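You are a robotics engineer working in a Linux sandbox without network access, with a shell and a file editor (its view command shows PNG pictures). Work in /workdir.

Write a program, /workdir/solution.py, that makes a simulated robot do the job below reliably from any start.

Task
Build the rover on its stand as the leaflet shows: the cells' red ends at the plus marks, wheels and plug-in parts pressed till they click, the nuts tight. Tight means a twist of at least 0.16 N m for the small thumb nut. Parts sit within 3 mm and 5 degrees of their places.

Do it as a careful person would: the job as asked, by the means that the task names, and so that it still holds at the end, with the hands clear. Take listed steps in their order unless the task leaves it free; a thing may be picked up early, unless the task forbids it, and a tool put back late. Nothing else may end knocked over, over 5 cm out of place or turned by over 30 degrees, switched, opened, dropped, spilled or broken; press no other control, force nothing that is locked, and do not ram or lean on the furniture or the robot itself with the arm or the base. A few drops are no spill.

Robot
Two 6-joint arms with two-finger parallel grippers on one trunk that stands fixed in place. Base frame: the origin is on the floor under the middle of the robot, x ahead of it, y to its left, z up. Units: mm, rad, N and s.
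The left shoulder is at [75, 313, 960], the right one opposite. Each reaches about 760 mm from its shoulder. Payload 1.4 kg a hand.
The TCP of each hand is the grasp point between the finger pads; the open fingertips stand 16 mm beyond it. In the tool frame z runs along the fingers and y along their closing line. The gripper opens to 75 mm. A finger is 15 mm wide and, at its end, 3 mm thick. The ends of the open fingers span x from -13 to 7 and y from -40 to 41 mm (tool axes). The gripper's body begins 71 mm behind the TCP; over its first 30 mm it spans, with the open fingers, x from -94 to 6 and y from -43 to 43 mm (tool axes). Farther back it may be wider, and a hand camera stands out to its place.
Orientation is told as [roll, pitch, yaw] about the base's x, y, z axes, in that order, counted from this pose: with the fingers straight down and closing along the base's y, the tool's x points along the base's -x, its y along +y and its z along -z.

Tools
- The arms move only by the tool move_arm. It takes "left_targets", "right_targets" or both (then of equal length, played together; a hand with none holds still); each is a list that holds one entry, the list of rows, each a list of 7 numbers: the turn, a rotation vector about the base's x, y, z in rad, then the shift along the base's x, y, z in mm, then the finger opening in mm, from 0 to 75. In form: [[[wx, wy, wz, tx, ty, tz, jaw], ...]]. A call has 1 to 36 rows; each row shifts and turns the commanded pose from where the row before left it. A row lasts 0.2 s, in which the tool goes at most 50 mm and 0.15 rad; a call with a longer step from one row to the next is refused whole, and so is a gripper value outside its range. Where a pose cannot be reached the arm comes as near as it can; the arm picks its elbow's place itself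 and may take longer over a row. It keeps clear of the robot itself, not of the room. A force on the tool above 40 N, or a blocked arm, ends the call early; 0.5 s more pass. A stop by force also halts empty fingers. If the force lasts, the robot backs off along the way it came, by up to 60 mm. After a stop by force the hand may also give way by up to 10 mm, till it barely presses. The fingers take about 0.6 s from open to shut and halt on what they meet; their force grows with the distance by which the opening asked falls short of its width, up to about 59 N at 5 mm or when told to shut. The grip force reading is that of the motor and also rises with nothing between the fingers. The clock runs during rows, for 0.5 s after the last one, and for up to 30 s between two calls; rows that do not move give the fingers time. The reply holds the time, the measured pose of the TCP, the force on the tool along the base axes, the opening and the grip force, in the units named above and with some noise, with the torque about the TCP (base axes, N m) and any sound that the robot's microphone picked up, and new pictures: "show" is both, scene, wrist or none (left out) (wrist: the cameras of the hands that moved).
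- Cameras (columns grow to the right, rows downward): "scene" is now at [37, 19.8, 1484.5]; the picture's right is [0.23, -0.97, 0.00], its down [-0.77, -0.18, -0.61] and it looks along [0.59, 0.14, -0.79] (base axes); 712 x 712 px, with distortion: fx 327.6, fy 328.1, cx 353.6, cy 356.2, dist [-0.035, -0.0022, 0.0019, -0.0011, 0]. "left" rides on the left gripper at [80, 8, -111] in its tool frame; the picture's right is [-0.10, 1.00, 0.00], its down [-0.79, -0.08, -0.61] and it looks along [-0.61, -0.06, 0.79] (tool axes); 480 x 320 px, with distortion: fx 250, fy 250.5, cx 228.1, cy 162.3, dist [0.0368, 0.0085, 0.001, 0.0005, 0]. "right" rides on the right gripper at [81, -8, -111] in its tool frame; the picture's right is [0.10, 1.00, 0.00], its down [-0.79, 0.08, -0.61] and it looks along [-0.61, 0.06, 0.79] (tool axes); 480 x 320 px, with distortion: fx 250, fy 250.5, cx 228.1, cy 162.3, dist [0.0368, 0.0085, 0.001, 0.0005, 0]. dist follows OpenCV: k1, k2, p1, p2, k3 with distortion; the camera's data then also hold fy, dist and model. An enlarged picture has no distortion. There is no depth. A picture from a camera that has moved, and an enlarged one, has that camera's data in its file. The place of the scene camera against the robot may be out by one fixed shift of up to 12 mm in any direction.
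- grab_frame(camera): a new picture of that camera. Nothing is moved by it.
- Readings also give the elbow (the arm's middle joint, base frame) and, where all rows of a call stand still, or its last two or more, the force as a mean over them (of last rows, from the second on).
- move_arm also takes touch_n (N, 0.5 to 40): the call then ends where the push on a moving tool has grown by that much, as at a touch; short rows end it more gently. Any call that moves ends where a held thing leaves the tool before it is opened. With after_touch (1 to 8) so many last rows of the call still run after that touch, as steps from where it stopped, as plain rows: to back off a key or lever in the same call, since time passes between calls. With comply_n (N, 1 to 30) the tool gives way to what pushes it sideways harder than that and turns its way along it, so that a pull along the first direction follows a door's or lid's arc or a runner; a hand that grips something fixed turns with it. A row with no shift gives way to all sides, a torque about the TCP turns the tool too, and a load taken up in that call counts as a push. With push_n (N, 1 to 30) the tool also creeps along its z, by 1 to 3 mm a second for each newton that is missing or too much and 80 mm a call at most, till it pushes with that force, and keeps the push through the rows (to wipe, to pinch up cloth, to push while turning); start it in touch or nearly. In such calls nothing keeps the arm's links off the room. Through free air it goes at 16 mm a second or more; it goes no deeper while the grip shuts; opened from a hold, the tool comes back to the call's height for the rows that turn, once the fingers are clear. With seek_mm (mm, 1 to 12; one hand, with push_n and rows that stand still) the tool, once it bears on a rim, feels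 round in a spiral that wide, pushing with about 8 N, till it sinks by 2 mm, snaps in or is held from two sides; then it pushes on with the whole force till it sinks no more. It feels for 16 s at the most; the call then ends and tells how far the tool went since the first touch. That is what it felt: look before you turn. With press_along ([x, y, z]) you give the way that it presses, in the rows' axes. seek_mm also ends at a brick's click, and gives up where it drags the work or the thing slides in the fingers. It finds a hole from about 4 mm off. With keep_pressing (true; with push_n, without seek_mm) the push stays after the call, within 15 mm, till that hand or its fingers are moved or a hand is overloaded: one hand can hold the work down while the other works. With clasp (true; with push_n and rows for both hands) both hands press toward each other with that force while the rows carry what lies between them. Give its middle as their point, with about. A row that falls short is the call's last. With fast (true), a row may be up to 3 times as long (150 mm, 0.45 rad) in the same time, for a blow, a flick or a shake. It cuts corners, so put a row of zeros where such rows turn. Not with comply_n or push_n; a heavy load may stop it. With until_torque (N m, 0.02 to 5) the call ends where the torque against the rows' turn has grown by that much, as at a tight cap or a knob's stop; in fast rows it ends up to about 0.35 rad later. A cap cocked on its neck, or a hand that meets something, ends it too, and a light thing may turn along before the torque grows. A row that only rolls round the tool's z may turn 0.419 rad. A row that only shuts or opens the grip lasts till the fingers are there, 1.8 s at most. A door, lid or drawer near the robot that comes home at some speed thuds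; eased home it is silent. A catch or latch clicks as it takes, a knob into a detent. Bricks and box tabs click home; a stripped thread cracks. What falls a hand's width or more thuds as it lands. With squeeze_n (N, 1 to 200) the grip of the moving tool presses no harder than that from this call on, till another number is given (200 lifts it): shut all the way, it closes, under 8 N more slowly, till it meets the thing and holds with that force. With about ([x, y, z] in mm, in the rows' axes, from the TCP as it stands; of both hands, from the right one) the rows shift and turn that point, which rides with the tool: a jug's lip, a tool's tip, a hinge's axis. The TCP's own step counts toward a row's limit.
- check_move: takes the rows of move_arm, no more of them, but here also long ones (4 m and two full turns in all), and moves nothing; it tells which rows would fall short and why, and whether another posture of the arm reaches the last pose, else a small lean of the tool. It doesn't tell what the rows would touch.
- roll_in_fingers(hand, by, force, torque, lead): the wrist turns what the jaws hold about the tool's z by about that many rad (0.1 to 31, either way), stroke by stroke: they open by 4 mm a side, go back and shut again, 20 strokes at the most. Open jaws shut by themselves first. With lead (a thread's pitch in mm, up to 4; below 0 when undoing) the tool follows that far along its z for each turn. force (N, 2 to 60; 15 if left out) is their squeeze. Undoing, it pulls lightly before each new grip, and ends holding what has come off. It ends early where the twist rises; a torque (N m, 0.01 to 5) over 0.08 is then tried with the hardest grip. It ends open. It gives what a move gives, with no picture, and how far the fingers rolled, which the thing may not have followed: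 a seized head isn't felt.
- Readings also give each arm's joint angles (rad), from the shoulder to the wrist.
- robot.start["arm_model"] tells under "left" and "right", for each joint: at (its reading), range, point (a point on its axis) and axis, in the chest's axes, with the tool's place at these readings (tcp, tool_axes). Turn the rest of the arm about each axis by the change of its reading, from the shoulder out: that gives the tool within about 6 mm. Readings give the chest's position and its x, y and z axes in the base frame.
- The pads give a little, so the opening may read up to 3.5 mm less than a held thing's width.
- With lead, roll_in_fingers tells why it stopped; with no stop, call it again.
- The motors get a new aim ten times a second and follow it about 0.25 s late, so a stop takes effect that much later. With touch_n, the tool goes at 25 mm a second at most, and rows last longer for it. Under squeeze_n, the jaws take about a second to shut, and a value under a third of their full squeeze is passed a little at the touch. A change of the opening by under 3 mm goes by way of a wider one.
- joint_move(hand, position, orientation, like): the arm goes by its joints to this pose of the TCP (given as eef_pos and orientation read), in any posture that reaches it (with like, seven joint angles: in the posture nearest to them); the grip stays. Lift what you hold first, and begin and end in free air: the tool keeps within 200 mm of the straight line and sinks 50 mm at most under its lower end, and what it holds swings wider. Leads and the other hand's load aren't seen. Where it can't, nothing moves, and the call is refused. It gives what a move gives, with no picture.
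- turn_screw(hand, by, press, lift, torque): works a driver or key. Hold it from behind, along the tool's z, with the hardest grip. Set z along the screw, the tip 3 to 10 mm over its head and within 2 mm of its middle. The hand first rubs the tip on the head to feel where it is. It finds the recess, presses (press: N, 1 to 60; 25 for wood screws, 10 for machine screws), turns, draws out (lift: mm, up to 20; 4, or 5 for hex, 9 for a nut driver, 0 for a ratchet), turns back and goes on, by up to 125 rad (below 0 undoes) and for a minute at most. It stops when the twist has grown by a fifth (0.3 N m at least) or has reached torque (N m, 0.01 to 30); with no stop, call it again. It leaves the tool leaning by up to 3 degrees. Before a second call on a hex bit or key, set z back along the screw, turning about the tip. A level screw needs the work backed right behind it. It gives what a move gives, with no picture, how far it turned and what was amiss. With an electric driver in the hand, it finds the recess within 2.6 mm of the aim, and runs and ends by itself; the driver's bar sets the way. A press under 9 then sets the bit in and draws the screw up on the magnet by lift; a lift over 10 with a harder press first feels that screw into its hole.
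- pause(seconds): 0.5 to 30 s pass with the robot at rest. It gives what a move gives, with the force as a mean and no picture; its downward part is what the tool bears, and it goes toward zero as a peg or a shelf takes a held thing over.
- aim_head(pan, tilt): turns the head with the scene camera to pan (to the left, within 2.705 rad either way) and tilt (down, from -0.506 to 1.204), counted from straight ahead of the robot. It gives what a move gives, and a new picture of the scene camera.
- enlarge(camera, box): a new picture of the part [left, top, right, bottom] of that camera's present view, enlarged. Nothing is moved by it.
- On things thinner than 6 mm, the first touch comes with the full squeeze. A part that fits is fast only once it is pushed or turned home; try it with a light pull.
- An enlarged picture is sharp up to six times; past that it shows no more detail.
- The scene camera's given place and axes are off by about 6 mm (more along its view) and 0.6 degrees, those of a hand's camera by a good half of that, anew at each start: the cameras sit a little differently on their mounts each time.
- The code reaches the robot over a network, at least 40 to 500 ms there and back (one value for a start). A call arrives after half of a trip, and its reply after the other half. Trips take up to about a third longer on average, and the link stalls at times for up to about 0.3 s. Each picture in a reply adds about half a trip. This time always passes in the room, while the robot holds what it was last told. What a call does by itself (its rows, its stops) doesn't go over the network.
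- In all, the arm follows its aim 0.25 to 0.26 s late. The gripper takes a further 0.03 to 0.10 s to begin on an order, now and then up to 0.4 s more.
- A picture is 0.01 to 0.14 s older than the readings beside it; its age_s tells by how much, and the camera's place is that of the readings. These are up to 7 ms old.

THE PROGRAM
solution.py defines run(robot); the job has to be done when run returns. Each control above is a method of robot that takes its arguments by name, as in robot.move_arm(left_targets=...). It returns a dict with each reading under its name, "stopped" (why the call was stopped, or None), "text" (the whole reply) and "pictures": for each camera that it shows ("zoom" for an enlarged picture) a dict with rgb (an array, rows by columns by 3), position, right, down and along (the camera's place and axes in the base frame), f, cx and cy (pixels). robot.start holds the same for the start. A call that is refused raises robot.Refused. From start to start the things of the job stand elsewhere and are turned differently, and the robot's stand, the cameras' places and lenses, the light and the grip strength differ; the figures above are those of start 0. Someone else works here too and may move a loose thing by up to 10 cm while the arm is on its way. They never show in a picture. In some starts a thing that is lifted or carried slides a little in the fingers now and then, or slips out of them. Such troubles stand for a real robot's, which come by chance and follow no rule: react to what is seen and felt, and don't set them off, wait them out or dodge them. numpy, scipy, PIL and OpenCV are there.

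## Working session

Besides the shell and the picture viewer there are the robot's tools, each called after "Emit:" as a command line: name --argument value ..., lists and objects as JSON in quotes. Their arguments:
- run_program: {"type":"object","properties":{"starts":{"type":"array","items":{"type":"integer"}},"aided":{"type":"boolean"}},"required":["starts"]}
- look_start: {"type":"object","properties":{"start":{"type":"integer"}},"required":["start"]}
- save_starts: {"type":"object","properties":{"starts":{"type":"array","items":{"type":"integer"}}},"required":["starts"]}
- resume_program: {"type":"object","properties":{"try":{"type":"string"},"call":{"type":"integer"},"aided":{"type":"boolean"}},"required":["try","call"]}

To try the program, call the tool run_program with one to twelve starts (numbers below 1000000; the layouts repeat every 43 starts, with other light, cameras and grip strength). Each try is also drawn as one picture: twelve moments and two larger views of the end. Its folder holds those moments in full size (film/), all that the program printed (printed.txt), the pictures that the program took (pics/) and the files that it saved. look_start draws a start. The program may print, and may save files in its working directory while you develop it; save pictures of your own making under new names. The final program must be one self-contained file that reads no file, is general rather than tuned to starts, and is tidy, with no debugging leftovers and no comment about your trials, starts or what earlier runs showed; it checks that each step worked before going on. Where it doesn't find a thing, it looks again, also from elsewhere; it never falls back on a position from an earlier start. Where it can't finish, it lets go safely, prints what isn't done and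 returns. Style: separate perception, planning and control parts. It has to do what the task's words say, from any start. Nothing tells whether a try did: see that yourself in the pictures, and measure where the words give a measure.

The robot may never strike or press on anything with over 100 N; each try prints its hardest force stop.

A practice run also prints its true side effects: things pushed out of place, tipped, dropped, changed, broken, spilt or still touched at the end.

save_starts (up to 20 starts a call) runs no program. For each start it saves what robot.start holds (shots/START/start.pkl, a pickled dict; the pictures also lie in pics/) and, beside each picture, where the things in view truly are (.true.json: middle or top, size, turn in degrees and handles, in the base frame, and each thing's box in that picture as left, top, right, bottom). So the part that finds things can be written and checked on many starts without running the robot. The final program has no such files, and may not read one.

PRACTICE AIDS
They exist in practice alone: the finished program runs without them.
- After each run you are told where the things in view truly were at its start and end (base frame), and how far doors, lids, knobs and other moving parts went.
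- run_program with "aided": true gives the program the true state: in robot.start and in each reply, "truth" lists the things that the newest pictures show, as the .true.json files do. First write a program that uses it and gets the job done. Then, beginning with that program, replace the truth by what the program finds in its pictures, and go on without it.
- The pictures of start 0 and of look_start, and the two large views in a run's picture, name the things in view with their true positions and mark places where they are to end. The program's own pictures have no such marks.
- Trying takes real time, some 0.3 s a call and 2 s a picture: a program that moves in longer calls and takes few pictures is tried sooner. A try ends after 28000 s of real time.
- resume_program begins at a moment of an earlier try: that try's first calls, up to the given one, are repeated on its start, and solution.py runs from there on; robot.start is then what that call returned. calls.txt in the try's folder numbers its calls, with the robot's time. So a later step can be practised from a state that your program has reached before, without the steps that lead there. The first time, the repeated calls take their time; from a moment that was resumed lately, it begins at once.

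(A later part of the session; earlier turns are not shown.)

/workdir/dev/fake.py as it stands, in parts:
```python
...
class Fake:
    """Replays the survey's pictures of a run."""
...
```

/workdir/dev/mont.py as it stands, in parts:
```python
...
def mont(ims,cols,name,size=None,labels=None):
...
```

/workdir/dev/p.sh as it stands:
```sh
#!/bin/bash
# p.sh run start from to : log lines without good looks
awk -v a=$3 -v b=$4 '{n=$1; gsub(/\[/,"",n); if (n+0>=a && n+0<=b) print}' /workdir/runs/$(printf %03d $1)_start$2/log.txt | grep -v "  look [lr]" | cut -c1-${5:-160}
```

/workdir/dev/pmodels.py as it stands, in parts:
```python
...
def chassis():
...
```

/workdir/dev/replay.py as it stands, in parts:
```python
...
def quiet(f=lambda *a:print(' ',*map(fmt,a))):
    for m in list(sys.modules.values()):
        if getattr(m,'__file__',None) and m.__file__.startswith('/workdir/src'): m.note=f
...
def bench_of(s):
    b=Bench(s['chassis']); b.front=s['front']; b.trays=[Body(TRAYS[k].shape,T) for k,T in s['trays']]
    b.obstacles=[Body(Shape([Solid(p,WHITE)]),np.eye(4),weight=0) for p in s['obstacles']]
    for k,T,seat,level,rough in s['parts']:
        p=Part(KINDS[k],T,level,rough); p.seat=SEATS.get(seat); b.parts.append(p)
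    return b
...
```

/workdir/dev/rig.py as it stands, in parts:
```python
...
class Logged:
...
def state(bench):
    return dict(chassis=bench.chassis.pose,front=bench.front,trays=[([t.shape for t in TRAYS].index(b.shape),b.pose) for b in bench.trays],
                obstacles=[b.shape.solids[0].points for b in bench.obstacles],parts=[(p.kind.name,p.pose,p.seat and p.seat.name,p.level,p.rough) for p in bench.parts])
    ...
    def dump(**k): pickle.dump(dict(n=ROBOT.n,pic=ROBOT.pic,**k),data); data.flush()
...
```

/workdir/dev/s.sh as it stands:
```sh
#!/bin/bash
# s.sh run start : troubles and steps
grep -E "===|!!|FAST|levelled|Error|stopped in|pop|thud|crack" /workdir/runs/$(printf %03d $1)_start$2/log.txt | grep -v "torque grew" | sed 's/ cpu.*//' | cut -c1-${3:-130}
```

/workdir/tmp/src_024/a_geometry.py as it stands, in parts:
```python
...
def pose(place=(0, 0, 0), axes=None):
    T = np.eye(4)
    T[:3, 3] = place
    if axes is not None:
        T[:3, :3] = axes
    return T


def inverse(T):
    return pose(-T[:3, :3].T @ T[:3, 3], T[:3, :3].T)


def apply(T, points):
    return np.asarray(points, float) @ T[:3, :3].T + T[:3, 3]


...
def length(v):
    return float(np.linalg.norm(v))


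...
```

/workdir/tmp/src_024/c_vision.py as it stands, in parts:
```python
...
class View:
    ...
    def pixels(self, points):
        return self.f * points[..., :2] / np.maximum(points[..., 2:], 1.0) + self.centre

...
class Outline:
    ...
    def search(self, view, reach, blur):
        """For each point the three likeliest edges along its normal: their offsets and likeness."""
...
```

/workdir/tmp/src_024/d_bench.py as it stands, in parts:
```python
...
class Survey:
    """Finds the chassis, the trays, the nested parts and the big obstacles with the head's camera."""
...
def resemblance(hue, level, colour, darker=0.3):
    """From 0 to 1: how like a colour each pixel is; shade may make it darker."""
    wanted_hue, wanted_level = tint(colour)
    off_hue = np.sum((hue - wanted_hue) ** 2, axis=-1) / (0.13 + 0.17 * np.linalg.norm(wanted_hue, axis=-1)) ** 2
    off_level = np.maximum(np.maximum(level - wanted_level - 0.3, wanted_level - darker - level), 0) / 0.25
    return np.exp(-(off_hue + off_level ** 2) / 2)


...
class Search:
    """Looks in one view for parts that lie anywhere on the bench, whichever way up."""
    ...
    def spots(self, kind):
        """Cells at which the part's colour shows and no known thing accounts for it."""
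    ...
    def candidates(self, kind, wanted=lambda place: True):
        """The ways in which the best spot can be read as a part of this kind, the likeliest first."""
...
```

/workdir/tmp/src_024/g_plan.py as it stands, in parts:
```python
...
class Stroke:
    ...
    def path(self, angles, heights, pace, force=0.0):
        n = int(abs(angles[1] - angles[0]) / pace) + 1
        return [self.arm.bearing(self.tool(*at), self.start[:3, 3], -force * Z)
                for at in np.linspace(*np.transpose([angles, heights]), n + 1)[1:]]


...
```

```bash
cd /workdir && cat src/c_vision.py; grep -n "SPACER" src/b_models.py
```

```text
from b_models import *


# ======================================================================
# Perception: fitting the edges of known shapes to pictures
# ======================================================================

class View:
    """An undistorted picture with the place that the robot reports for its camera."""

    def __init__(self, picture):
        rgb = np.ascontiguousarray(picture["rgb"])
        self.f, self.centre = picture["f"], np.array([picture["cx"], picture["cy"]], float)
        if "dist" in picture:
            lens = np.array([[self.f, 0, picture["cx"]], [0, picture["fy"], picture["cy"]], [0, 0, 1]])
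            ideal = lens.copy()
            ideal[1, 1] = self.f
            rgb = cv2.undistort(rgb, lens, np.asarray(picture["dist"], float), None, ideal)
        self.image = rgb
        self.size = np.array(rgb.shape[1::-1])
        u, _, v = np.linalg.svd(np.c_[picture["right"], picture["down"], picture["along"]])
        self.reported = pose(picture["position"], u @ v)
        self.blurs = {}

    @classmethod
    def joined(cls, pictures, wide):
        """One view made of several enlargements of a wide view, all brought to its exposure."""
        views = [cls(p) for p in pictures]
        whole = views[0]
        low = np.min([v.rays((0, 0))[:2] for v in views], axis=0) * whole.f
        high = np.max([v.rays(v.size - 1)[:2] for v in views], axis=0) * whole.f
        size = (high - low).astype(int)
        image = np.zeros((size[1], size[0], 3), np.uint8)
        for v in views:
            scale = whole.f / v.f
            grid = np.stack(np.meshgrid(*(np.linspace(20, n - 20, 30) for n in v.size)), axis=-1)
            gain = np.median((wide.colours(wide.pixels(v.rays(grid)), 1.2) + 1) / (v.colours(grid, 6.0) + 1), axis=(0, 1))
            cv2.warpAffine(cv2.transform(v.image, np.diag(gain)), np.c_[scale * np.eye(2), -low - scale * v.centre], tuple(size), image,
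                           borderMode=cv2.BORDER_TRANSPARENT)
        whole.image, whole.size, whole.centre = image, size, -low
        return whole

    def pixels(self, points):
        return self.f * points[..., :2] / np.maximum(points[..., 2:], 1.0) + self.centre

    def rays(self, pixels):
        flat = (np.asarray(pixels, float) - self.centre) / self.f
        return np.concatenate([flat, np.ones(flat.shape[:-1] + (1,))], axis=-1)

    def holds(self, pixels, margin=0):
        return np.all((pixels >= margin) & (pixels <= self.size - 1 - margin), axis=-1)

    def colours(self, pixels, blur=0.0):
        """The picture's colours at an array of pixels of shape (rows, columns, 2)."""
        if blur not in self.blurs:
            self.blurs[blur] = cv2.GaussianBlur(self.image, (0, 0), blur) if blur else self.image
        return cv2.remap(self.blurs[blur], pixels.astype(np.float32), None, cv2.INTER_LINEAR,
                         borderMode=cv2.BORDER_REPLICATE).astype(np.float32)


class Body:
    """A shape at a pose: in the world, or in the camera's frame if it rides with the camera.

    spread is the covariance of (turn, shift) in which a fit may move it; None keeps it fixed.
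    A body with weight 0 only hides others. Bodies with a leader move along with that one.
    """

    def __init__(self, shape, at, spread=None, riding=False, weight=1.0, leader=None):
        self.shape, self.pose, self.spread = shape, at, spread
        self.riding, self.weight, self.leader = riding, weight, leader
        self.support, self.count, self.doubt = 0.0, 0, spread

    def seen_from(self, camera):
        return self.pose if self.riding else inverse(camera) @ self.pose


def spread(turns, shifts, axes=None):
    """A covariance of (turn, shift) from deviations in degrees and mm along the given axes."""
    deviation = np.r_[np.radians(np.broadcast_to(turns, 3)), np.broadcast_to(shifts, 3)]
    frame = np.kron(np.eye(2), np.eye(3) if axes is None else axes[:3, :3])
    return frame @ np.diag(np.maximum(deviation, 1e-5) ** 2) @ frame.T


def entries(rays, normals, offsets):
    """Where rays from the origin enter a convex solid, infinite for those that miss it, and by which face."""
    slope = rays @ normals.T + 1e-12
    reach = offsets / slope
    entry = np.where(slope < 0, reach, -np.inf)
    face = entry.argmax(axis=1)
    entry = entry[np.arange(len(rays)), face]
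    return np.where((entry < np.where(slope > 0, reach, np.inf).min(axis=1)) & (entry > 0), entry, np.inf), face


def first_faces(view, T, shape, pixels, depth=None):
    """For each pixel the face of a shape that its ray meets first and before depth, or -1; lowers depth."""
    depth = np.full(len(pixels), np.inf) if depth is None else depth
    rays, faces = view.rays(pixels), np.full(len(pixels), -1)
    points = apply(T, shape.points)
    corners = view.pixels(points)
    starts = [a for a, _ in shape.point_ranges]
    low, high = np.minimum.reduceat(corners, starts), np.maximum.reduceat(corners, starts)
    behind = np.minimum.reduceat(points[:, 2], starts) < 1
    low[behind], high[behind] = -np.inf, np.inf
    normals = shape.planes[:, :3] @ T[:3, :3].T
    offsets = normals @ T[:3, 3] - shape.planes[:, 3]
    u, v = pixels.T
    for k in np.flatnonzero(np.all((high >= pixels.min(axis=0)) & (low <= pixels.max(axis=0)), axis=1)):
        near = np.flatnonzero((u >= low[k, 0]) & (u <= high[k, 0]) & (v >= low[k, 1]) & (v <= high[k, 1]))
        if len(near):
            a, b = shape.face_ranges[k]
            entry, face = entries(rays[near], normals[a:b], offsets[a:b])
            hit = entry < depth[near]
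            depth[near[hit]], faces[near[hit]] = entry[hit], face[hit] + a
    return faces


def cast(view, camera, bodies, pixels):
    """For each pixel: the depth and colour of the first surface that its ray meets, and whether it shines."""
    depth, colour, shiny = np.full(len(pixels), np.inf), np.full((len(pixels), 3), np.nan), np.zeros(len(pixels), bool)
    for body in bodies if len(pixels) else ():
        shape, T = body.shape, body.seen_from(camera)
        faces = first_faces(view, T, shape, pixels, depth)
        hit = faces >= 0
        upward = shape.planes[faces[hit], :3] @ T[:3, :3].T @ camera[2, :3]
        colour[hit] = shape.colours[faces[hit]] * (0.62 + 0.38 * np.clip(upward, -0.3, 1))[:, None]
        shiny[hit] = shape.shiny[faces[hit]]
    return depth, colour, shiny


class Outline:
    """Points on the visible edges of some bodies, with the colours expected on both sides."""

    def __init__(self, view, camera, bodies, step, side):
        found = [self.on_edges(view, camera, body, i, step) for i, body in enumerate(bodies) if body.weight]
        self.body, self.ends, self.share, self.local, self.pixel, self.normal, depth = map(np.concatenate, zip(*found))
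        offset = self.normal * side
        met, colour, shiny = cast(view, camera, bodies, np.vstack([self.pixel, self.pixel - offset, self.pixel + offset]))
        met, colour, shiny = met.reshape(3, -1), colour.reshape(3, -1, 3), shiny.reshape(3, -1)
        self.before, self.after, self.shiny = colour[1], colour[2], shiny[1] | shiny[2]
        contrast = np.linalg.norm(self.after - self.before, axis=1) / np.linalg.norm(self.after + self.before + 30, axis=1)
        self.keep((met[0] > depth - 0.2) & (np.nan_to_num(contrast) > 0.09))

    def keep(self, chosen):
        for name, values in vars(self).items():
            setattr(self, name, values[chosen])

    @staticmethod
    def on_edges(view, camera, body, index, step):
        shape, T = body.shape, body.seen_from(camera)
        points = apply(T, shape.points)
        front = (shape.planes[:, :3] @ inverse(T)[:3, 3] + shape.planes[:, 3] > 0)[shape.sides]
        ends = shape.edges[(front[:, 0] != front[:, 1]) | (front[:, 0] & shape.sharp)]
        ends = ends[points[ends, 2].min(axis=1) > 15]
        corners = view.pixels(points)[ends]
        inside = np.all((corners.max(axis=1) > 0) & (corners.min(axis=1) < view.size), axis=1)
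        ends, corners = ends[inside], corners[inside]
        along = corners[:, 1] - corners[:, 0]
        lengths = np.minimum(np.linalg.norm(along, axis=1), 2000)
        total = np.cumsum(lengths)
        marks = np.arange(step / 2, total[-1] if len(total) else 0, step)
        edge = np.searchsorted(total, marks)
        share = 1 - (total[edge] - marks) / lengths[edge]
        local = shape.points[ends[edge, 0]] * (1 - share[:, None]) + shape.points[ends[edge, 1]] * share[:, None]
        seen = apply(T, local)
        pixel = view.pixels(seen)
        good = view.holds(pixel, 3)
        normal = unit(along[edge] @ [[0, 1], [-1, 0]])
        return [v[good] for v in (np.full(len(edge), index), ends[edge], share, local, pixel, normal, seen[:, 2])]

    def light(self, view):
        """Scale the expected colours to the picture's brightness and cast."""
        seen = view.colours(np.stack([self.pixel - 3 * self.normal, self.pixel + 3 * self.normal]), 1.0)
        gain = (seen.mean(axis=(0, 1)) + 5) / (np.mean(self.before + self.after, axis=0) / 2 + 5)
        gain = np.clip(gain / gain.mean(), 0.9, 1.1) * gain.mean()
        self.before, self.after = self.before * gain, self.after * gain

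    def likeness(self, before, after):
        """From 0 to 1: how well colour steps, an array for each point, match the expected ones."""
        wanted = (self.after - self.before)[:, None]
        step = after - before
        size = np.linalg.norm(step, axis=2) + 1e-3
        agreement = np.sum(step * unit(wanted), axis=2) / size
        agreement = np.where(self.shiny[:, None], np.maximum(agreement, 0.75), np.maximum(agreement, 0))
        strength = size / (size + 0.25 * np.linalg.norm(wanted, axis=2) + 3)
        miss = 0
        for seen, expected in ((before, self.before), (after, self.after)):
            ratio = np.log((seen + 20) / (expected[:, None] + 20))
            level = ratio.mean(axis=2, keepdims=True)
            miss = miss + np.sum((ratio - level) ** 2, axis=2) / 0.3 + level[..., 0] ** 2 / 1.2
        return agreement ** 2 * strength / (1 + miss * np.where(self.shiny, 0.3, 1.0)[:, None])

    def search(self, view, reach, blur):
        """For each point the three likeliest edges along its normal: their offsets and likeness."""
        pace = blur / 2 if blur > 1 else 0.5
        n = int(np.ceil(reach / pace)) + 4
        offsets = np.arange(-n, n + 1) * pace
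        line = self.pixel[:, None] + offsets[:, None] * self.normal[:, None]
        tangent = (self.normal @ [[0, 1], [-1, 0]])[:, None] * max(1.2, blur)
        profile = sum(view.colours(line + k * tangent, blur) for k in (-1, 0, 1)) / 3
        slope = np.linalg.norm(profile[:, 4:-2] - profile[:, 2:-4], axis=2)
        left, middle, right = slope[:, :-2], slope[:, 1:-1], slope[:, 2:]
        peak = (middle > left) & (middle >= right) & view.holds(line[:, 4:-4], 2)
        score = self.likeness(profile[:, 1:-7], profile[:, 7:-1]) * peak
        place = offsets[4:-4] + pace * np.where(peak, 0.5 * (left - right) / np.minimum(left - 2 * middle + right, -1e-6), 0)
        best = np.argsort(-score, axis=1)[:, :3]
        return np.take_along_axis(place, best, 1), np.take_along_axis(score, best, 1)

    def best_shift(self, view, reach, chosen=slice(None)):
        """The shift in pixels that lays the chosen points best on the picture's edges, and how well."""
        pace = max(1.5, reach / 14)
        grid = np.arange(-reach, reach + 0.1, pace)
        shifts = np.stack(np.meshgrid(grid, grid), axis=-1).reshape(-1, 2)
        shifts = shifts[np.linalg.norm(shifts, axis=1) <= reach * 1.1]
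        part = object.__new__(Outline)
        vars(part).update(vars(self))
        part.keep(chosen)
        part.keep(slice(None, None, 1 + len(part.pixel) // 250))
        if not len(part.pixel):
            return np.zeros(2), 0.0
        at, across = part.pixel[:, None] + shifts, part.normal[:, None] * max(1.5, pace * 0.8)
        blur = round(pace * 0.5, 1)
        score = part.likeness(view.colours(at - across, blur), view.colours(at + across, blur)).mean(axis=0)
        best = np.argmax(score * (1 - 0.1 * np.sum(shifts ** 2, axis=1) / reach ** 2))
        return shifts[best], score[best]


class Fit:
    """Moves a camera and the loose bodies before it until their edges lie on those of the views."""

    EDGE_NOISE = 0.8

    def __init__(self, views, camera, camera_spread, bodies):
        self.views, self.bodies = views, bodies
        self.eye = Body(None, camera, camera_spread)
        self.free = [b for b in [self.eye] + bodies if b.spread is not None]
        self.priors = [(b.pose, np.linalg.inv(b.spread)) for b in self.free]
        self.outlines = []

    @property
    def camera(self):
        return self.eye.pose

    def slide(self, reach, body=None):
        """Coarse search: turn the camera, or shift one body, to the best place within reach pixels."""
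        view = self.views[0]
        outline = Outline(view, self.camera, self.bodies, 6, 2)
        moving = [i for i, b in enumerate(self.bodies) if (body in (b, b.leader) if body else not b.riding)]
        if len(outline.pixel) < 5:
            return self
        outline.light(view)
        du, dv = outline.best_shift(view, reach, np.isin(outline.body, moving))[0] / view.f
        if body is None:
            self.eye.pose = self.camera @ pose(axes=turn([dv, -du, 0]))
        else:
            shift = np.array([du, dv, 0]) * body.seen_from(self.camera)[2, 3]
            self.move(body, np.r_[0, 0, 0, shift if body.riding else self.camera[:3, :3] @ shift])
        return self

    def move(self, body, step):
        origin = body.pose[:3, 3]
        change = pose(origin + step[3:], turn(step[:3])) @ pose(-origin)
        for other in [self.eye] + self.bodies:
            if body in (other, other.leader):
                other.pose = change @ other.pose

    def refine(self, reaches=(12, 6, 3, 2)):
        for reach in reaches:
            blur = 2.0 if reach > 10 else 1.2 if reach > 5 else 0.6
            self.outlines = []
            for view in self.views:
                outline = Outline(view, self.camera, self.bodies, 5 if reach < 5 else 8, 1 + blur)
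                if len(outline.pixel) >= 5:
                    outline.light(view)
                    outline.offsets, outline.scores = outline.search(view, reach + 1, blur)
                    self.outlines.append((view, outline))
            if not self.outlines:
                break
            for scale in np.geomspace(reach * 0.7, max(reach * 0.2, 0.7), 4):
                self.descend(scale)
        self.judge()
        return self

    def residuals(self, view, outline, scale):
        """For each point: how far it lies from its edge, its weight, and its place before the camera."""
        frames = np.array([b.seen_from(self.camera) for b in self.bodies])[outline.body]
        seen = np.einsum("nij,nj->ni", frames[:, :3, :3], outline.local) + frames[:, :3, 3]
        moved = np.sum((view.pixels(seen) - outline.pixel) * outline.normal, axis=1)
        gaps = outline.offsets - moved[:, None]
        weights = outline.scores / (1 + (gaps / scale) ** 2) ** 2
        best = weights.argmax(axis=1)[:, None]
        return np.take_along_axis(gaps, best, 1)[:, 0], np.take_along_axis(weights, best, 1)[:, 0], seen

    def descend(self, scale):
        size = 6 * len(self.free)
        matrix, vector = np.zeros((size, size)), np.zeros(size)
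        for view, outline in self.outlines:
            gap, weight, seen = self.residuals(view, outline, scale)
            weight = weight * np.array([b.weight for b in self.bodies])[outline.body] / max(self.EDGE_NOISE, scale) ** 2
            slope = np.c_[outline.normal, -np.sum(outline.normal * seen[:, :2], axis=1) / seen[:, 2]] * view.f / seen[:, 2:]
            world, world_slope = apply(self.camera, seen), slope @ self.camera[:3, :3].T
            jacobian = np.zeros((len(gap), size))
            for k, free in enumerate(self.free):
                if free is self.eye:
                    moves, sign = [not b.riding for b in self.bodies], -1
                else:
                    moves, sign = [free in (b, b.leader) for b in self.bodies], 1
                rows = np.array(moves)[outline.body]
                point, g = (seen[rows], slope[rows]) if free.riding else (world[rows], world_slope[rows])
                jacobian[rows, 6 * k:6 * k + 6] = sign * np.c_[np.cross(point - free.pose[:3, 3], g), g]
            matrix += jacobian.T @ (jacobian * weight[:, None])
            vector += jacobian.T @ (gap * weight)
        for k, (free, (expected, firmness)) in enumerate(zip(self.free, self.priors)):
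            block = slice(6 * k, 6 * k + 6)
            matrix[block, block] += firmness
            vector[block] += firmness @ difference(expected, free.pose)
        doubt = np.linalg.inv(matrix)
        step = doubt @ vector
        for k, free in enumerate(self.free):
            block = slice(6 * k, 6 * k + 6)
            self.move(free, step[block])
            free.doubt = doubt[block, block]

    def judge(self):
        """Tell each body how many edge points it showed and what share of them the pictures bear out."""
        owners, hits = [np.zeros(0, int)], [np.zeros(0, bool)]
        for view, outline in self.outlines:
            gap, weight, _ = self.residuals(view, outline, 2.0)
            owners.append(outline.body)
            hits.append((np.abs(gap) < 1.2 + view.f / 1500) & (weight > 0.1))
        owners, hits = np.concatenate(owners), np.concatenate(hits)
        for index, body in enumerate(self.bodies):
            own = hits[owners == index]
            body.count, body.support = len(own), own.sum() / (len(own) + 2)
        fixed = hits[~np.array([b.riding for b in self.bodies], bool)[owners]]
        self.eye.count, self.eye.support = len(fixed), fixed.sum() / (len(fixed) + 2)
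100:SPACER = Kind(
173:    *[Seat(name + " spacer", SPACER, (x, y, 14)) for name, (x, y) in zip(POST_NAMES, POSTS)],
```

```bash
cd /workdir && sed -n 98,108p src/b_models.py; cat dev/fake.py; cat > tmp/mk_sv.py <<'EOF'
import sys,time; sys.path[:0]=['/workdir/dev']
from replay import *
from fake import Fake
quiet(lambda *a:None)
for run in sys.argv[1:]:
    fn=f"/workdir/tmp/sv_{run.split('/')[1]}.pkl"
    if not os.path.exists(fn):
        sv=Survey(Fake(run)); b,v=sv.run(); pickle.dump((rig.state(b),v,sv.camera),open(fn,'wb'))
EOF
export OMP_NUM_THREADS=1 OPENBLAS_NUM_THREADS=1; python3 tmp/mk_sv.py 24/26 24/27 24/28 24/29 24/30 24/31 24/32 24/68 & python3 tmp/mk_sv.py 24/65 24/140 23/20 23/21 23/22 23/23 23/24 23/25 23/45 23/50 23/58 23/61 23/62 23/97; wait; ls tmp/sv_*; ls runs/024_start27 runs/024_start27/film
```

```text
    YELLOW, 11, push=10, axis=Y, twins=[HALF_TURN], bites=((5, 0), (11, 0.5)))

SPACER = Kind(
    "spacer", [cylinder(6.4, -13.95, 13.95, (135, 122, 100), shiny=True), cylinder(6.38, -14, 14, STEEL, shiny=True),
               cylinder(3.3, -14.05, 14.05, (58, 55, 48), 16)],
    upright_pinches(0, (5, 8), X, 12.6) + [((3, 0, 0), Z, 28, 0.5)], STEEL, POST_HEIGHT, axis=Z, twins=[rot_x(np.pi)],
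    bites=((9, 0), (11.5, 0.1), (14, 0.8)))

NUT = Kind(
    "nut", [cylinder(11.1, -2.5, 6.5, BRASS, shiny=True), cylinder(7, -6.5, -2.5, (140, 100, 28), shiny=True),
            cylinder(3.3, -6.55, 6.55, (60, 40, 15), 16)],
from replay import *
class Fake:
    """Replays the survey's pictures of a run."""
    def __init__(s,run): s.run=run; s.k=3
    def aim_head(s,**k): s.k+=1; return dict(pictures=dict(scene=picture(s.run,s.k)))
    def enlarge(s,**k): s.k+=1; return dict(pictures=dict(zoom=picture(s.run,s.k)))
tmp/sv_0.pkl
tmp/sv_1.pkl
tmp/sv_10.pkl
tmp/sv_11.pkl
tmp/sv_12.pkl
tmp/sv_13.pkl
tmp/sv_14.pkl
tmp/sv_140.pkl
tmp/sv_20.pkl
tmp/sv_21.pkl
tmp/sv_22.pkl
tmp/sv_23.pkl
tmp/sv_24.pkl
tmp/sv_25.pkl
tmp/sv_26.pkl
tmp/sv_27.pkl
tmp/sv_28.pkl
tmp/sv_29.pkl
tmp/sv_3.pkl
tmp/sv_30.pkl
tmp/sv_31.pkl
tmp/sv_32.pkl
tmp/sv_4.pkl
tmp/sv_45.pkl
tmp/sv_5.pkl
tmp/sv_50.pkl
tmp/sv_58.pkl
tmp/sv_6.pkl
tmp/sv_61.pkl
tmp/sv_62.pkl
tmp/sv_65.pkl
tmp/sv_68.pkl
tmp/sv_9.pkl
tmp/sv_97.pkl
runs/024_start27:
calls.txt
film
film.png
log.txt
looks.pkl
pics
printed.txt
solution.py
trace.txt

runs/024_start27/film:
00_0s.png
01_57s.png
02_159s.png
03_258s.png
04_409s.png
05_628s.png
06_969s.png
07_1201s.png
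08_1482s.png
09_1835s.png
10_2517s.png
11_2937s.png
```

```bash
cd /workdir && cat > tmp/truth_sp.py <<'EOF'
SP={26:[(280,256,754),(565,272,764),(550,150,764)],27:[(548,243,754),(508,262,754),(435,133,764)],28:[(520,349,754),(460,351,764),(432,342,764)],
29:[(593,347,764),(463,318,764),(566,349,764)],30:[(330,263,746),(509,249,764),(663,260,754)],31:[(370,274,764),(217,277,746)],32:[(692,215,754),(556,168,764),(586,193,764)],
65:[(577,157,764),(513,128,764),(577,37,764)],68:[(580,242,764),(686,253,754),(654,240,752)],140:[(543,353,746),(482,298,764),(407,332,764)]}
EOF
cat > tmp/t_hs.py <<'EOF'
import sys,time; sys.path[:0]=['/workdir/dev','/workdir/tmp']
from replay import *
from truth_sp import SP
ims=[];L=[]
for s,at in SP.items():
    st,v,cam=pickle.load(open(f'/workdir/tmp/sv_{s}.pkl','rb')); b=bench_of(st)
    off=b.chassis.pose[:3,3]-np.array([np.round((b.chassis.pose[0,3]-17)/50)*50+17,np.round((b.chassis.pose[1,3]-25)/50)*50+25,775.5])
    S=Search(v,cam,b); cells=list(S.spots(SPACER))
    for p in at:
        p=np.array(p)+off; px=v.pixels(apply(inverse(cam),p)); x,y=px.astype(int)
        k=[i for i,c in enumerate(cells) if length(S.met(c,p[2]+5)[:2]-p[:2])<22]
        c=S.candidates(SPACER,lambda q: length((q-p)[:2])<25)
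        print(s,p.round(),'spot',k,[(round(length(q.middle-p)),round(float(q.pose[2,2]),1),round(float(q.merit),2)) for q in c[:3]])
        if p[2]-b.level<18:
            im=cv2.copyMakeBorder(v.image,100,100,100,100,cv2.BORDER_CONSTANT)[y+40:y+160,x+40:x+160]; ims.append(cv2.resize(im,(300,300),interpolation=cv2.INTER_CUBIC)); L.append(f'{s} {k}')
mont(ims,5,'tmp/ov.png',(300,300),L)
EOF
python3 tmp/t_hs.py
```

```text
26 [283. 252. 768.] spot [2] [(0, 1.0, 1.31), (11, 1.0, 0.98)]
26 [568. 268. 778.] spot [4] [(0, 1.0, 1.32)]
26 [553. 146. 778.] spot [5] [(0, 1.0, 1.36)]
27 [547. 249. 758.] spot [] []
27 [507. 268. 758.] spot [] []
27 [434. 139. 768.] spot [] []
28 [525. 348. 761.] spot [] []
28 [465. 350. 771.] spot [] []
28 [437. 341. 771.] spot [] []
29 [593. 345. 767.] spot [7] [(28, 1.0, 1.34)]
29 [463. 316. 767.] spot [5] [(1, 1.0, 1.32)]
29 [566. 347. 767.] spot [6] [(1, 1.0, 1.34)]
30 [326. 263. 759.] spot [1, 2] [(1, -0.0, 1.11), (2, 0.0, 1.03), (11, 0.1, 1.02)]
30 [505. 249. 777.] spot [4] [(1, 1.0, 1.23)]
30 [659. 260. 767.] spot [5] [(1, 1.0, 1.29)]
31 [379. 275. 771.] spot [5] [(1, 1.0, 1.31)]
31 [226. 278. 753.] spot [3, 4] [(2, -0.0, 1.12), (2, 0.0, 1.11), (14, 1.0, 0.83)]
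32 [695. 212. 762.] spot [6] [(1, 1.0, 1.39)]
32 [559. 165. 772.] spot [4] [(1, 1.0, 1.34)]
32 [589. 190. 772.] spot [5] [(38, 1.0, 1.34)]
65 [581. 162. 765.] spot [5] [(1, 1.0, 1.15)]
65 [517. 133. 765.] spot [3] [(1, 1.0, 1.33)]
65 [581.  42. 765.] spot [4] [(1, 1.0, 1.14)]
68 [572. 244. 783.] spot [6] [(2, 1.0, 1.32)]
68 [678. 255. 773.] spot [5] [(3, 1.0, 1.32)]
68 [646. 242. 771.] spot [2] [(19, 1.0, 1.14), (30, 1.0, 1.04), (33, 1.0, 1.01)]
140 [548. 361. 747.] spot [0] [(3, 0.0, 0.9), (3, -0.0, 0.84), (35, 1.0, 0.8)]
140 [487. 306. 765.] spot [5] [(3, 1.0, 1.26)]
140 [412. 340. 765.] spot [4] [(3, 1.0, 1.34)]
```

View /workdir/tmp/ov.png

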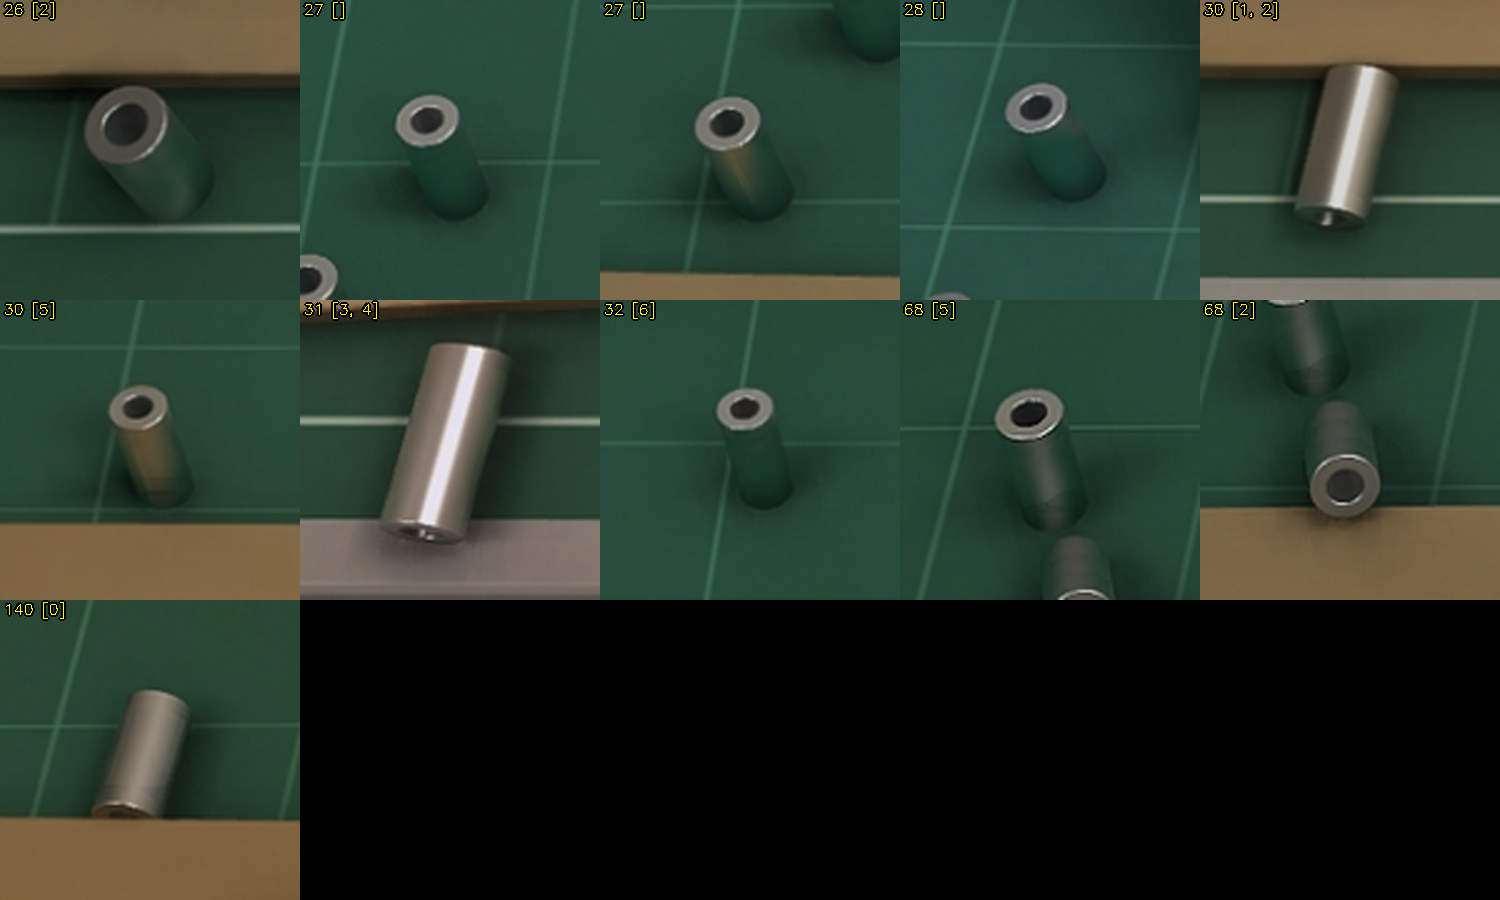

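```bash
cd /workdir && cat > tmp/t_sp.py <<'EOF'
import sys,time; sys.path[:0]=['/workdir/dev','/workdir/tmp']
from replay import *
ims=[];L=[]
for s in map(int,sys.argv[1:]):
    st,v,cam=pickle.load(open(f'/workdir/tmp/sv_{s}.pkl','rb')); b=bench_of(st)
    S=Search(v,cam,b); cells=list(S.spots(SPACER)); print(s,S.size,S.shrink,[S.met(c,b.level+20)[:2].round().tolist() for c in cells])
    odd=np.float32(np.maximum(resemblance(S.hue,S.level,SPACER.mark,0.6)-S.explained,0))
    im=cv2.resize(v.image,tuple(S.size),interpolation=cv2.INTER_AREA); m=np.dstack([odd*255,S.explained*90,S.explained*90]).astype(np.uint8)
    for k,c in enumerate(cells): cv2.circle(im,tuple(map(int,c)),12,(255,255,0),1)
    ims+=[im,m]; L+=[str(s)]*2
mont(ims,2,'tmp/ov.png',(800,420),L)
EOF
python3 tmp/t_sp.py 27 28 32
```

```text
27 [1472  663] 1.8148260058171541 [[233.0, -369.0], [199.0, -75.0], [228.0, -345.0], [188.0, -79.0], [180.0, -489.0], [189.0, -67.0], [180.0, -476.0], [180.0, -454.0]]
28 [1492  689] 1.7152792556483147 [[473.0, 196.0], [180.0, -300.0], [180.0, -288.0], [181.0, -114.0], [180.0, -363.0], [181.0, -99.0], [181.0, -154.0], [180.0, -316.0]]
32 [1359  635] 1.781623293827346 [[325.0, -88.0], [314.0, -92.0], [314.0, -81.0], [324.0, -100.0], [572.0, 169.0], [603.0, 194.0], [702.0, 212.0], [326.0, -77.0]]
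```

View /workdir/tmp/ov.png

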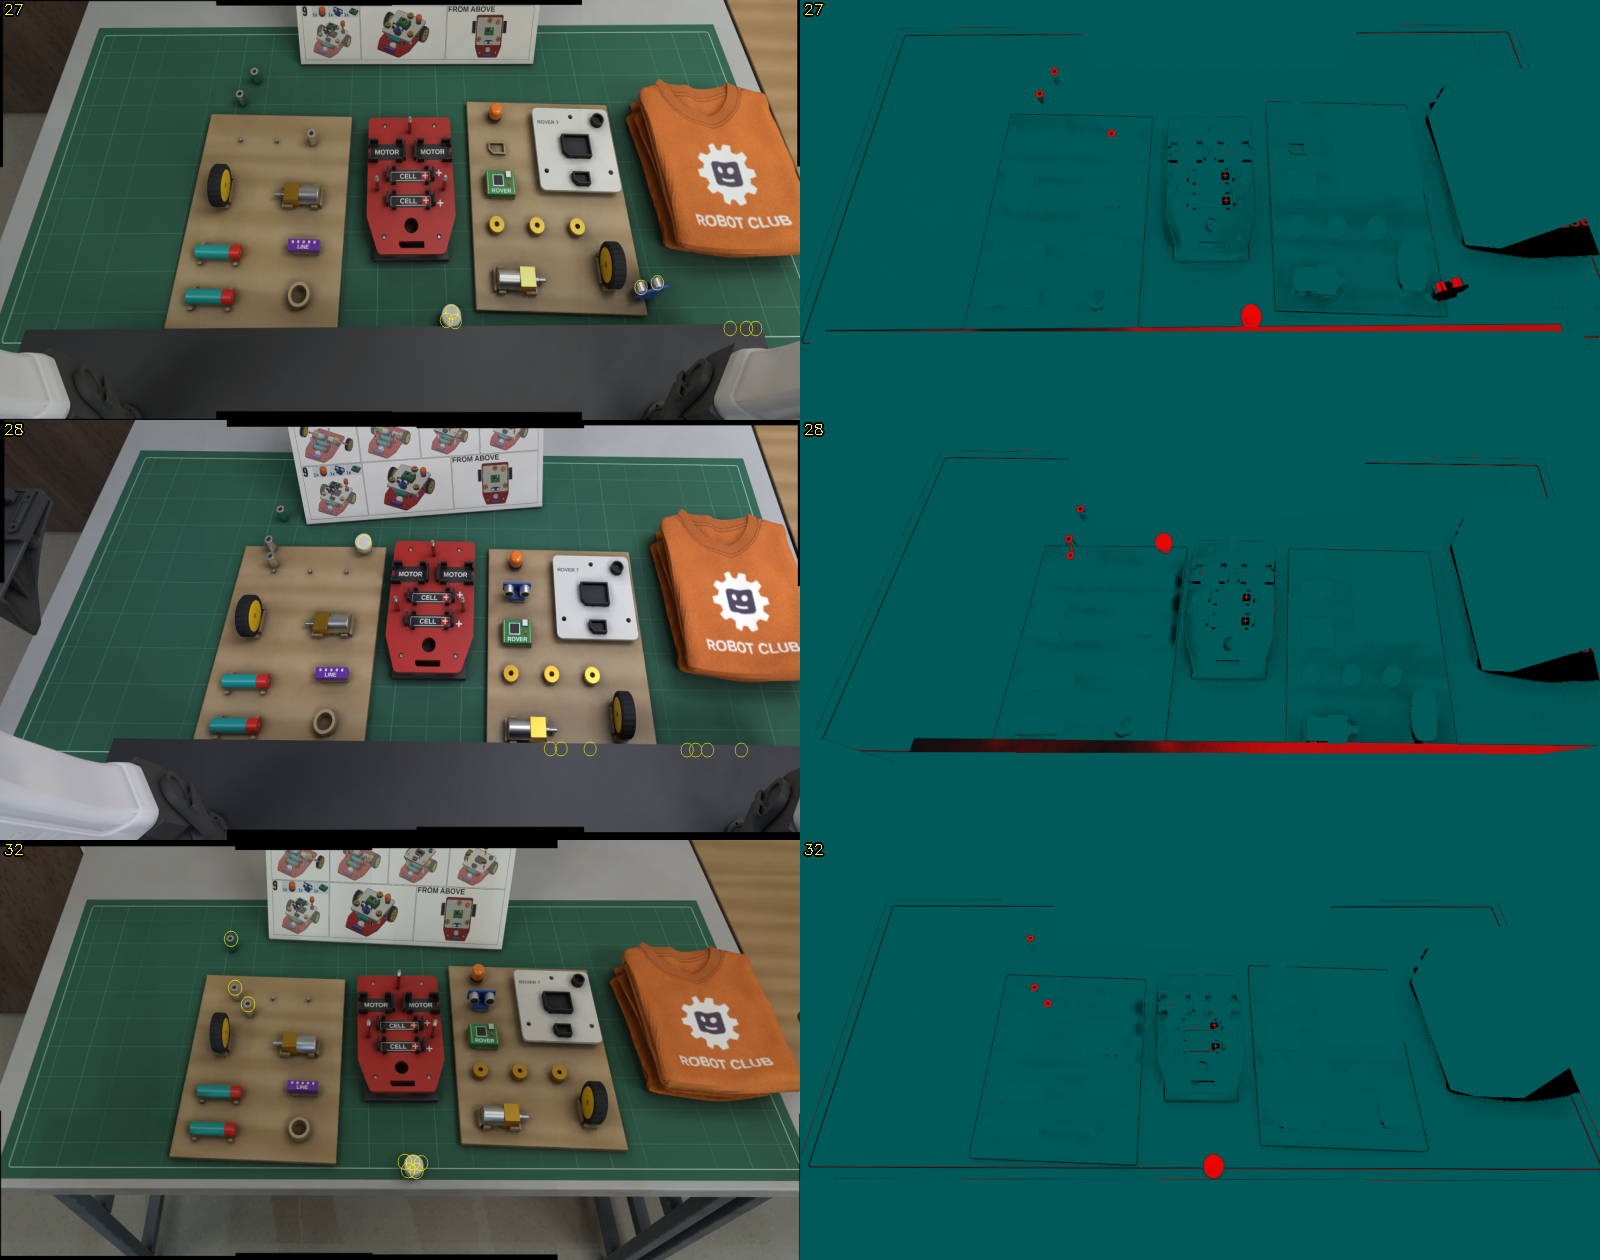

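```bash
cd /workdir && dev/p.sh 24 68 376 500 130 | grep -av "look [lr]" | head -90
```

```text
379 left <0.2 0.2 0.0 | 0.5 -0.0 0.1> 0.95 145
379 === left spacer OK t 447 cpu 35 real 702
379 carry right spacer left cost 1.8 w13 +12 +8 (34, -15, 70, 0.19) (37, 0, 86, 0.14) from [628. 239. 774.]
384 locate spacer <-19.1 -11.5 156.2 | 11.6 3.6 -0.9> True [0.36 0.71 0.61] 132
384 carry right spacer left cost 4.0 w13 +12 +14 (37, 0, 86, 0.06) (37, 0, 86, 0.14) from [639. 243. 773.]
390 locate spacer <-0.3 0.2 0.0 | 1.5 -1.7 -0.1> True [0.65] 134
393 locate spacer <0.0 -0.5 0.0 | -0.1 0.9 -0.1> True [0.62] 156
395 down <0.1 0.1 -0.0 | 0.1 -0.7 1.4>
397 shut 10.90 12.60 <-0.1 0.1 -0.2 | 0.2 0.4 0.8> <0.1 0.1 -0.3 | 0.5 0.0 0.6>
399 grasped <-0.2 -0.3 0.0 | 1.0 0.6 -0.1> 0.61 118
400 lifted 2.47
403   slid? <0.0 -0.0 -0.0 | 0.1 0.0 -0.0> 0.39 <0.5 -1.4 -0.0 | 1.3 0.3 -0.3> 0.49
403 hold <-0.0 1.5 -0.0 | 0.9 0.1 1.0> 0.49 126
406   slid? <0.1 -0.1 -0.0 | 0.1 -0.1 -0.0> 0.58 <0.1 -0.3 -0.0 | 0.2 -0.1 -0.8> 0.60
406 hold <0.0 0.1 0.0 | 0.1 0.1 0.1> 0.58 127
409 ready <-0.0 0.2 -0.2 | 0.6 0.2 0.7>
410 probe 0.85 <0.5 1.1 0.1 | -3.1 2.3 30.5> 39.50
413   slid? <-0.2 0.1 -0.0 | 0.0 0.1 0.0> 0.55 <-1.2 3.4 -0.0 | 2.1 0.9 0.1> 0.54
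413 hold <-0.1 -0.1 -0.1 | 0.1 -0.1 0.0> 0.55 118
413 seen <0.3 -1.9 1.1 | 8.1 5.0 11.1>
415 !! The spacer has not gone in.
420   slid? <0.1 -0.1 -0.0 | 0.1 -0.1 0.0> 0.54 <0.5 0.0 -0.0 | 0.2 -0.1 -0.4> 0.60
420 hold <0.0 0.2 0.0 | 0.1 0.1 0.0> 0.54 125
423 hold <0.1 0.1 0.1 | -0.0 0.1 -0.0> 0.60 131
427 ready <0.1 -0.0 0.2 | 1.3 0.9 2.1>
428 probe 0.85 <0.3 0.5 -0.3 | -2.7 0.1 31.3> 39.50
431   slid? <-0.0 0.1 -0.0 | 0.1 0.0 0.0> 0.57 <-0.0 0.0 -0.0 | 0.1 -0.1 0.4> 0.50
431 hold <-0.0 -0.1 -0.0 | 0.1 -0.0 0.0> 0.57 131
431 seen <-1.4 -4.2 0.2 | 10.2 -7.4 24.1>
433 !! The spacer has not gone in.
438   slid? <-0.0 -0.1 0.0 | 0.0 -0.0 0.0> 0.59 <1.0 -2.1 -0.0 | 0.6 0.2 0.4> 0.53
438 hold <-0.0 0.0 -0.0 | 0.0 0.0 -0.0> 0.59 131
441 hold <0.0 0.1 0.0 | -0.0 0.0 -0.0> 0.60 132
441 ready <0.3 0.1 -0.1 | -0.0 0.5 0.2>
442 probe 0.85 <0.3 0.7 0.2 | -2.3 1.7 31.1> 39.50
445 hold <0.0 -0.1 0.0 | 0.0 0.1 0.0> 0.65 127
445 seen <-0.2 -3.0 1.0 | 9.5 1.2 11.2>
447 !! The spacer has not gone in.
452 hold <-0.1 0.2 -0.1 | -0.0 -0.1 -0.0> 0.61 133
455   slid? <0.1 -0.2 -0.0 | 0.0 -0.0 0.0> 0.56 <-0.1 -0.3 -0.0 | 0.0 -0.0 0.5> 0.57
455 hold <-0.0 0.2 -0.0 | -0.0 0.0 -0.0> 0.56 131
455 ready <0.1 -0.1 -0.1 | -0.6 -0.2 0.5>
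456 probe 0.85 <-0.1 0.9 -0.2 | -2.7 0.1 32.6> 39.50
459   slid? <-0.0 -0.1 0.0 | 0.0 -0.0 0.0> 0.55 <-0.2 0.0 -0.0 | 0.2 -0.0 -0.2> 0.61
459 hold <-0.0 0.1 -0.0 | 0.0 0.0 -0.0> 0.55 131
459 seen <-1.4 -4.3 0.2 | 10.6 -6.3 24.2>
461 !! The spacer has not gone in.
467 hold <-0.1 -0.0 -0.1 | 0.0 -0.1 0.0> 0.67 129
473 left <-0.6 0.3 0.0 | 1.0 0.5 -0.0> 0.69 132
473 carry right spacer left cost 2.8 w13 +12 +6 (37, 0, 86, 0.19) (37, 0, 86, 0.13) from [409. 207. 783.]
478 locate spacer <-0.0 0.3 0.0 | 1.2 0.8 0.0> True [0.62] 131
481 locate spacer <-0.6 0.0 0.0 | 0.5 0.4 -0.0> True [0.65] 153
483 down <0.1 -0.1 -0.2 | 0.4 0.2 -0.1>
484 shut 11.10 12.60 <-0.0 -0.1 0.1 | -0.5 -0.0 -0.4> <-0.1 0.0 0.3 | -0.9 -0.2 -0.4>
486 grasped <0.9 0.1 -0.0 | -0.2 -0.3 -0.3> 0.59 156
487 lifted -0.54
491   slid? <0.0 0.2 0.0 | 0.0 0.1 0.0> 0.45 <0.1 -1.9 -0.0 | 0.4 0.2 0.7> 0.47
491 hold <0.1 -0.2 0.0 | 0.1 -0.1 0.0> 0.45 159
494   slid? <0.1 -0.1 0.0 | 0.1 0.1 -0.0> 0.42 <0.1 -1.1 0.0 | -0.0 0.2 1.4> 0.49
494 hold <0.0 0.1 0.0 | 0.1 -0.1 0.1> 0.42 162
495 ready <0.2 0.1 0.1 | 0.4 0.4 0.6>
496 probe 0.84 <-0.1 -0.3 -0.1 | 0.3 -1.1 37.0> 39.50
497 felt <-0.2 -0.4 0.1 | 1.6 -0.9 37.5>
```

```bash
cd /workdir && python3 dev/replay.py zoom 24/68 384 390 393 397 401 404 410 419 422 && echo ok
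```

```text
ok
```

View /workdir/tmp/ov.png

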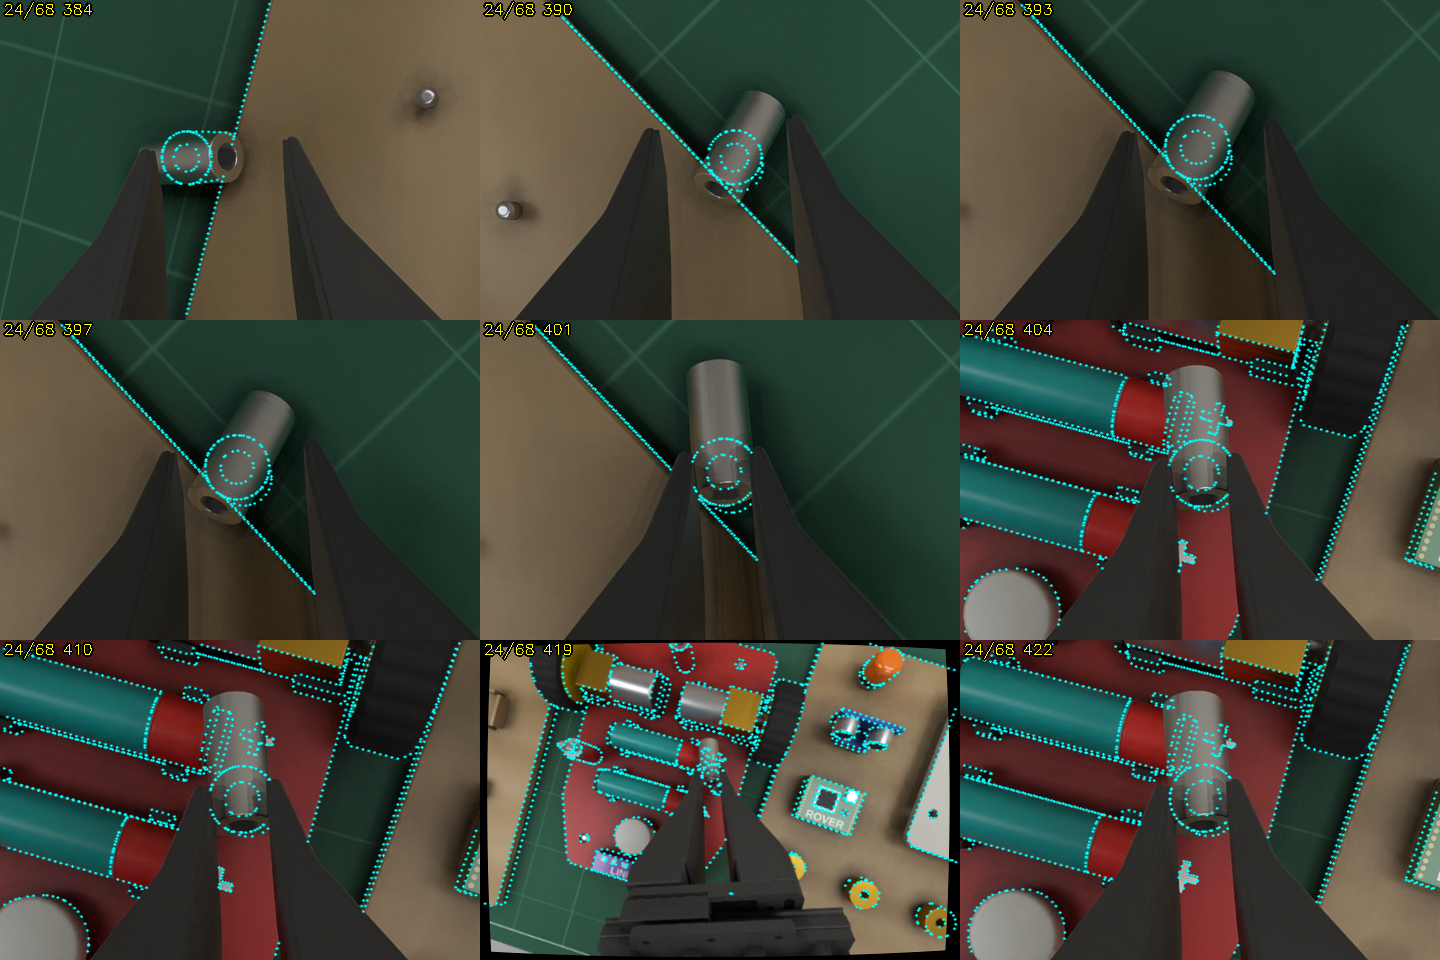

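```bash
cd /workdir && cat > tmp/t_sup.py <<'EOF'
import re,glob,numpy as np,collections
D=collections.defaultdict(list)
for f in sorted(glob.glob('runs/02[234]_*/log.txt')):
    on=False
    for l in open(f,errors='ignore'):
        if ' carry ' in l: on='spacer' in l
        if not on: continue
        t=f.split('/')[1].replace('_start','/')+':'+l.split()[0]
        m=re.search(r'locate spacer .* (True|False) \[(.*)\] (\d+)',l)
        if m: D['locate'].append((max(map(float,m[2].split())),int(m[3]),t))
        m=re.search(r'\d (grasped|hold|left) <.*> ([\d.]+) (\d+)',l)
        if m: D[m[1]].append((float(m[2]),int(m[3]),t))
for k,v in D.items():
    a=np.array([x[0] for x in v]); print(k,len(v),np.percentile(a,[5,10,25,50,75]).round(2),'count',np.percentile([x[1] for x in v],[1,5,25,50]))
    print('   ',' '.join(f'{t}={s:.2f}/{c}' for s,c,t in v if s<(0.76 if k=='locate' else 0.6) and not re.match('024/(68|27|28)',t))[:1500])
EOF
python3 tmp/t_sup.py; dev/s.sh 24 65 | tail -8; tail -3 runs/024_start65/printed.txt
```

```text
locate 399 [0.16 0.2  0.64 0.9  0.96] count [ 23.94  53.4  116.   155.  ]
    022/17:461=0.73/143 022/18:423=0.35/170 022/18:549=0.74/127 022/18:556=0.55/95 022/18:559=0.58/89 022/19:301=0.34/138 022/43:522=0.72/171 022/43:554=0.70/170 022/54:338=0.70/180 023/25:826=0.27/116 023/25:840=0.42/115 023/25:880=0.41/113 023/25:891=0.60/111 023/25:894=0.65/94 023/25:919=0.70/143 023/25:922=0.64/162 024/140:351=0.71/186
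grasped 125 [0.62 0.72 0.84 0.88 0.92] count [ 60.48 108.8  139.   163.  ]
    022/17:523=0.59/168 023/25:900=0.56/66 023/58:315=0.54/134
hold 365 [0.54 0.67 0.82 0.88 0.92] count [ 59.28 106.   136.   159.  ]
    022/17:527=0.38/168 022/17:530=0.50/151 022/17:541=0.54/162 022/17:544=0.57/164 022/17:547=0.44/167 022/17:550=0.45/170 022/17:563=0.50/163 023/25:904=0.46/145
left 123 [0.59 0.77 0.86 0.92 0.95] count [103.88 109.2  137.5  149.  ]
    022/17:570=0.27/193 022/18:416=0.26/168 022/18:517=0.58/226 022/2:394=0.59/200 022/7:351=0.48/171 023/58:326=0.53/178
499 === deck OK t 563
600 === rear nut OK t 816
692 === left nut OK t 1036
775 === right nut OK t 1253
812 === beacon OK t 1311
856 === distance sensor OK t 1369
889 === control module OK t 1406
890 === end t 1410
```

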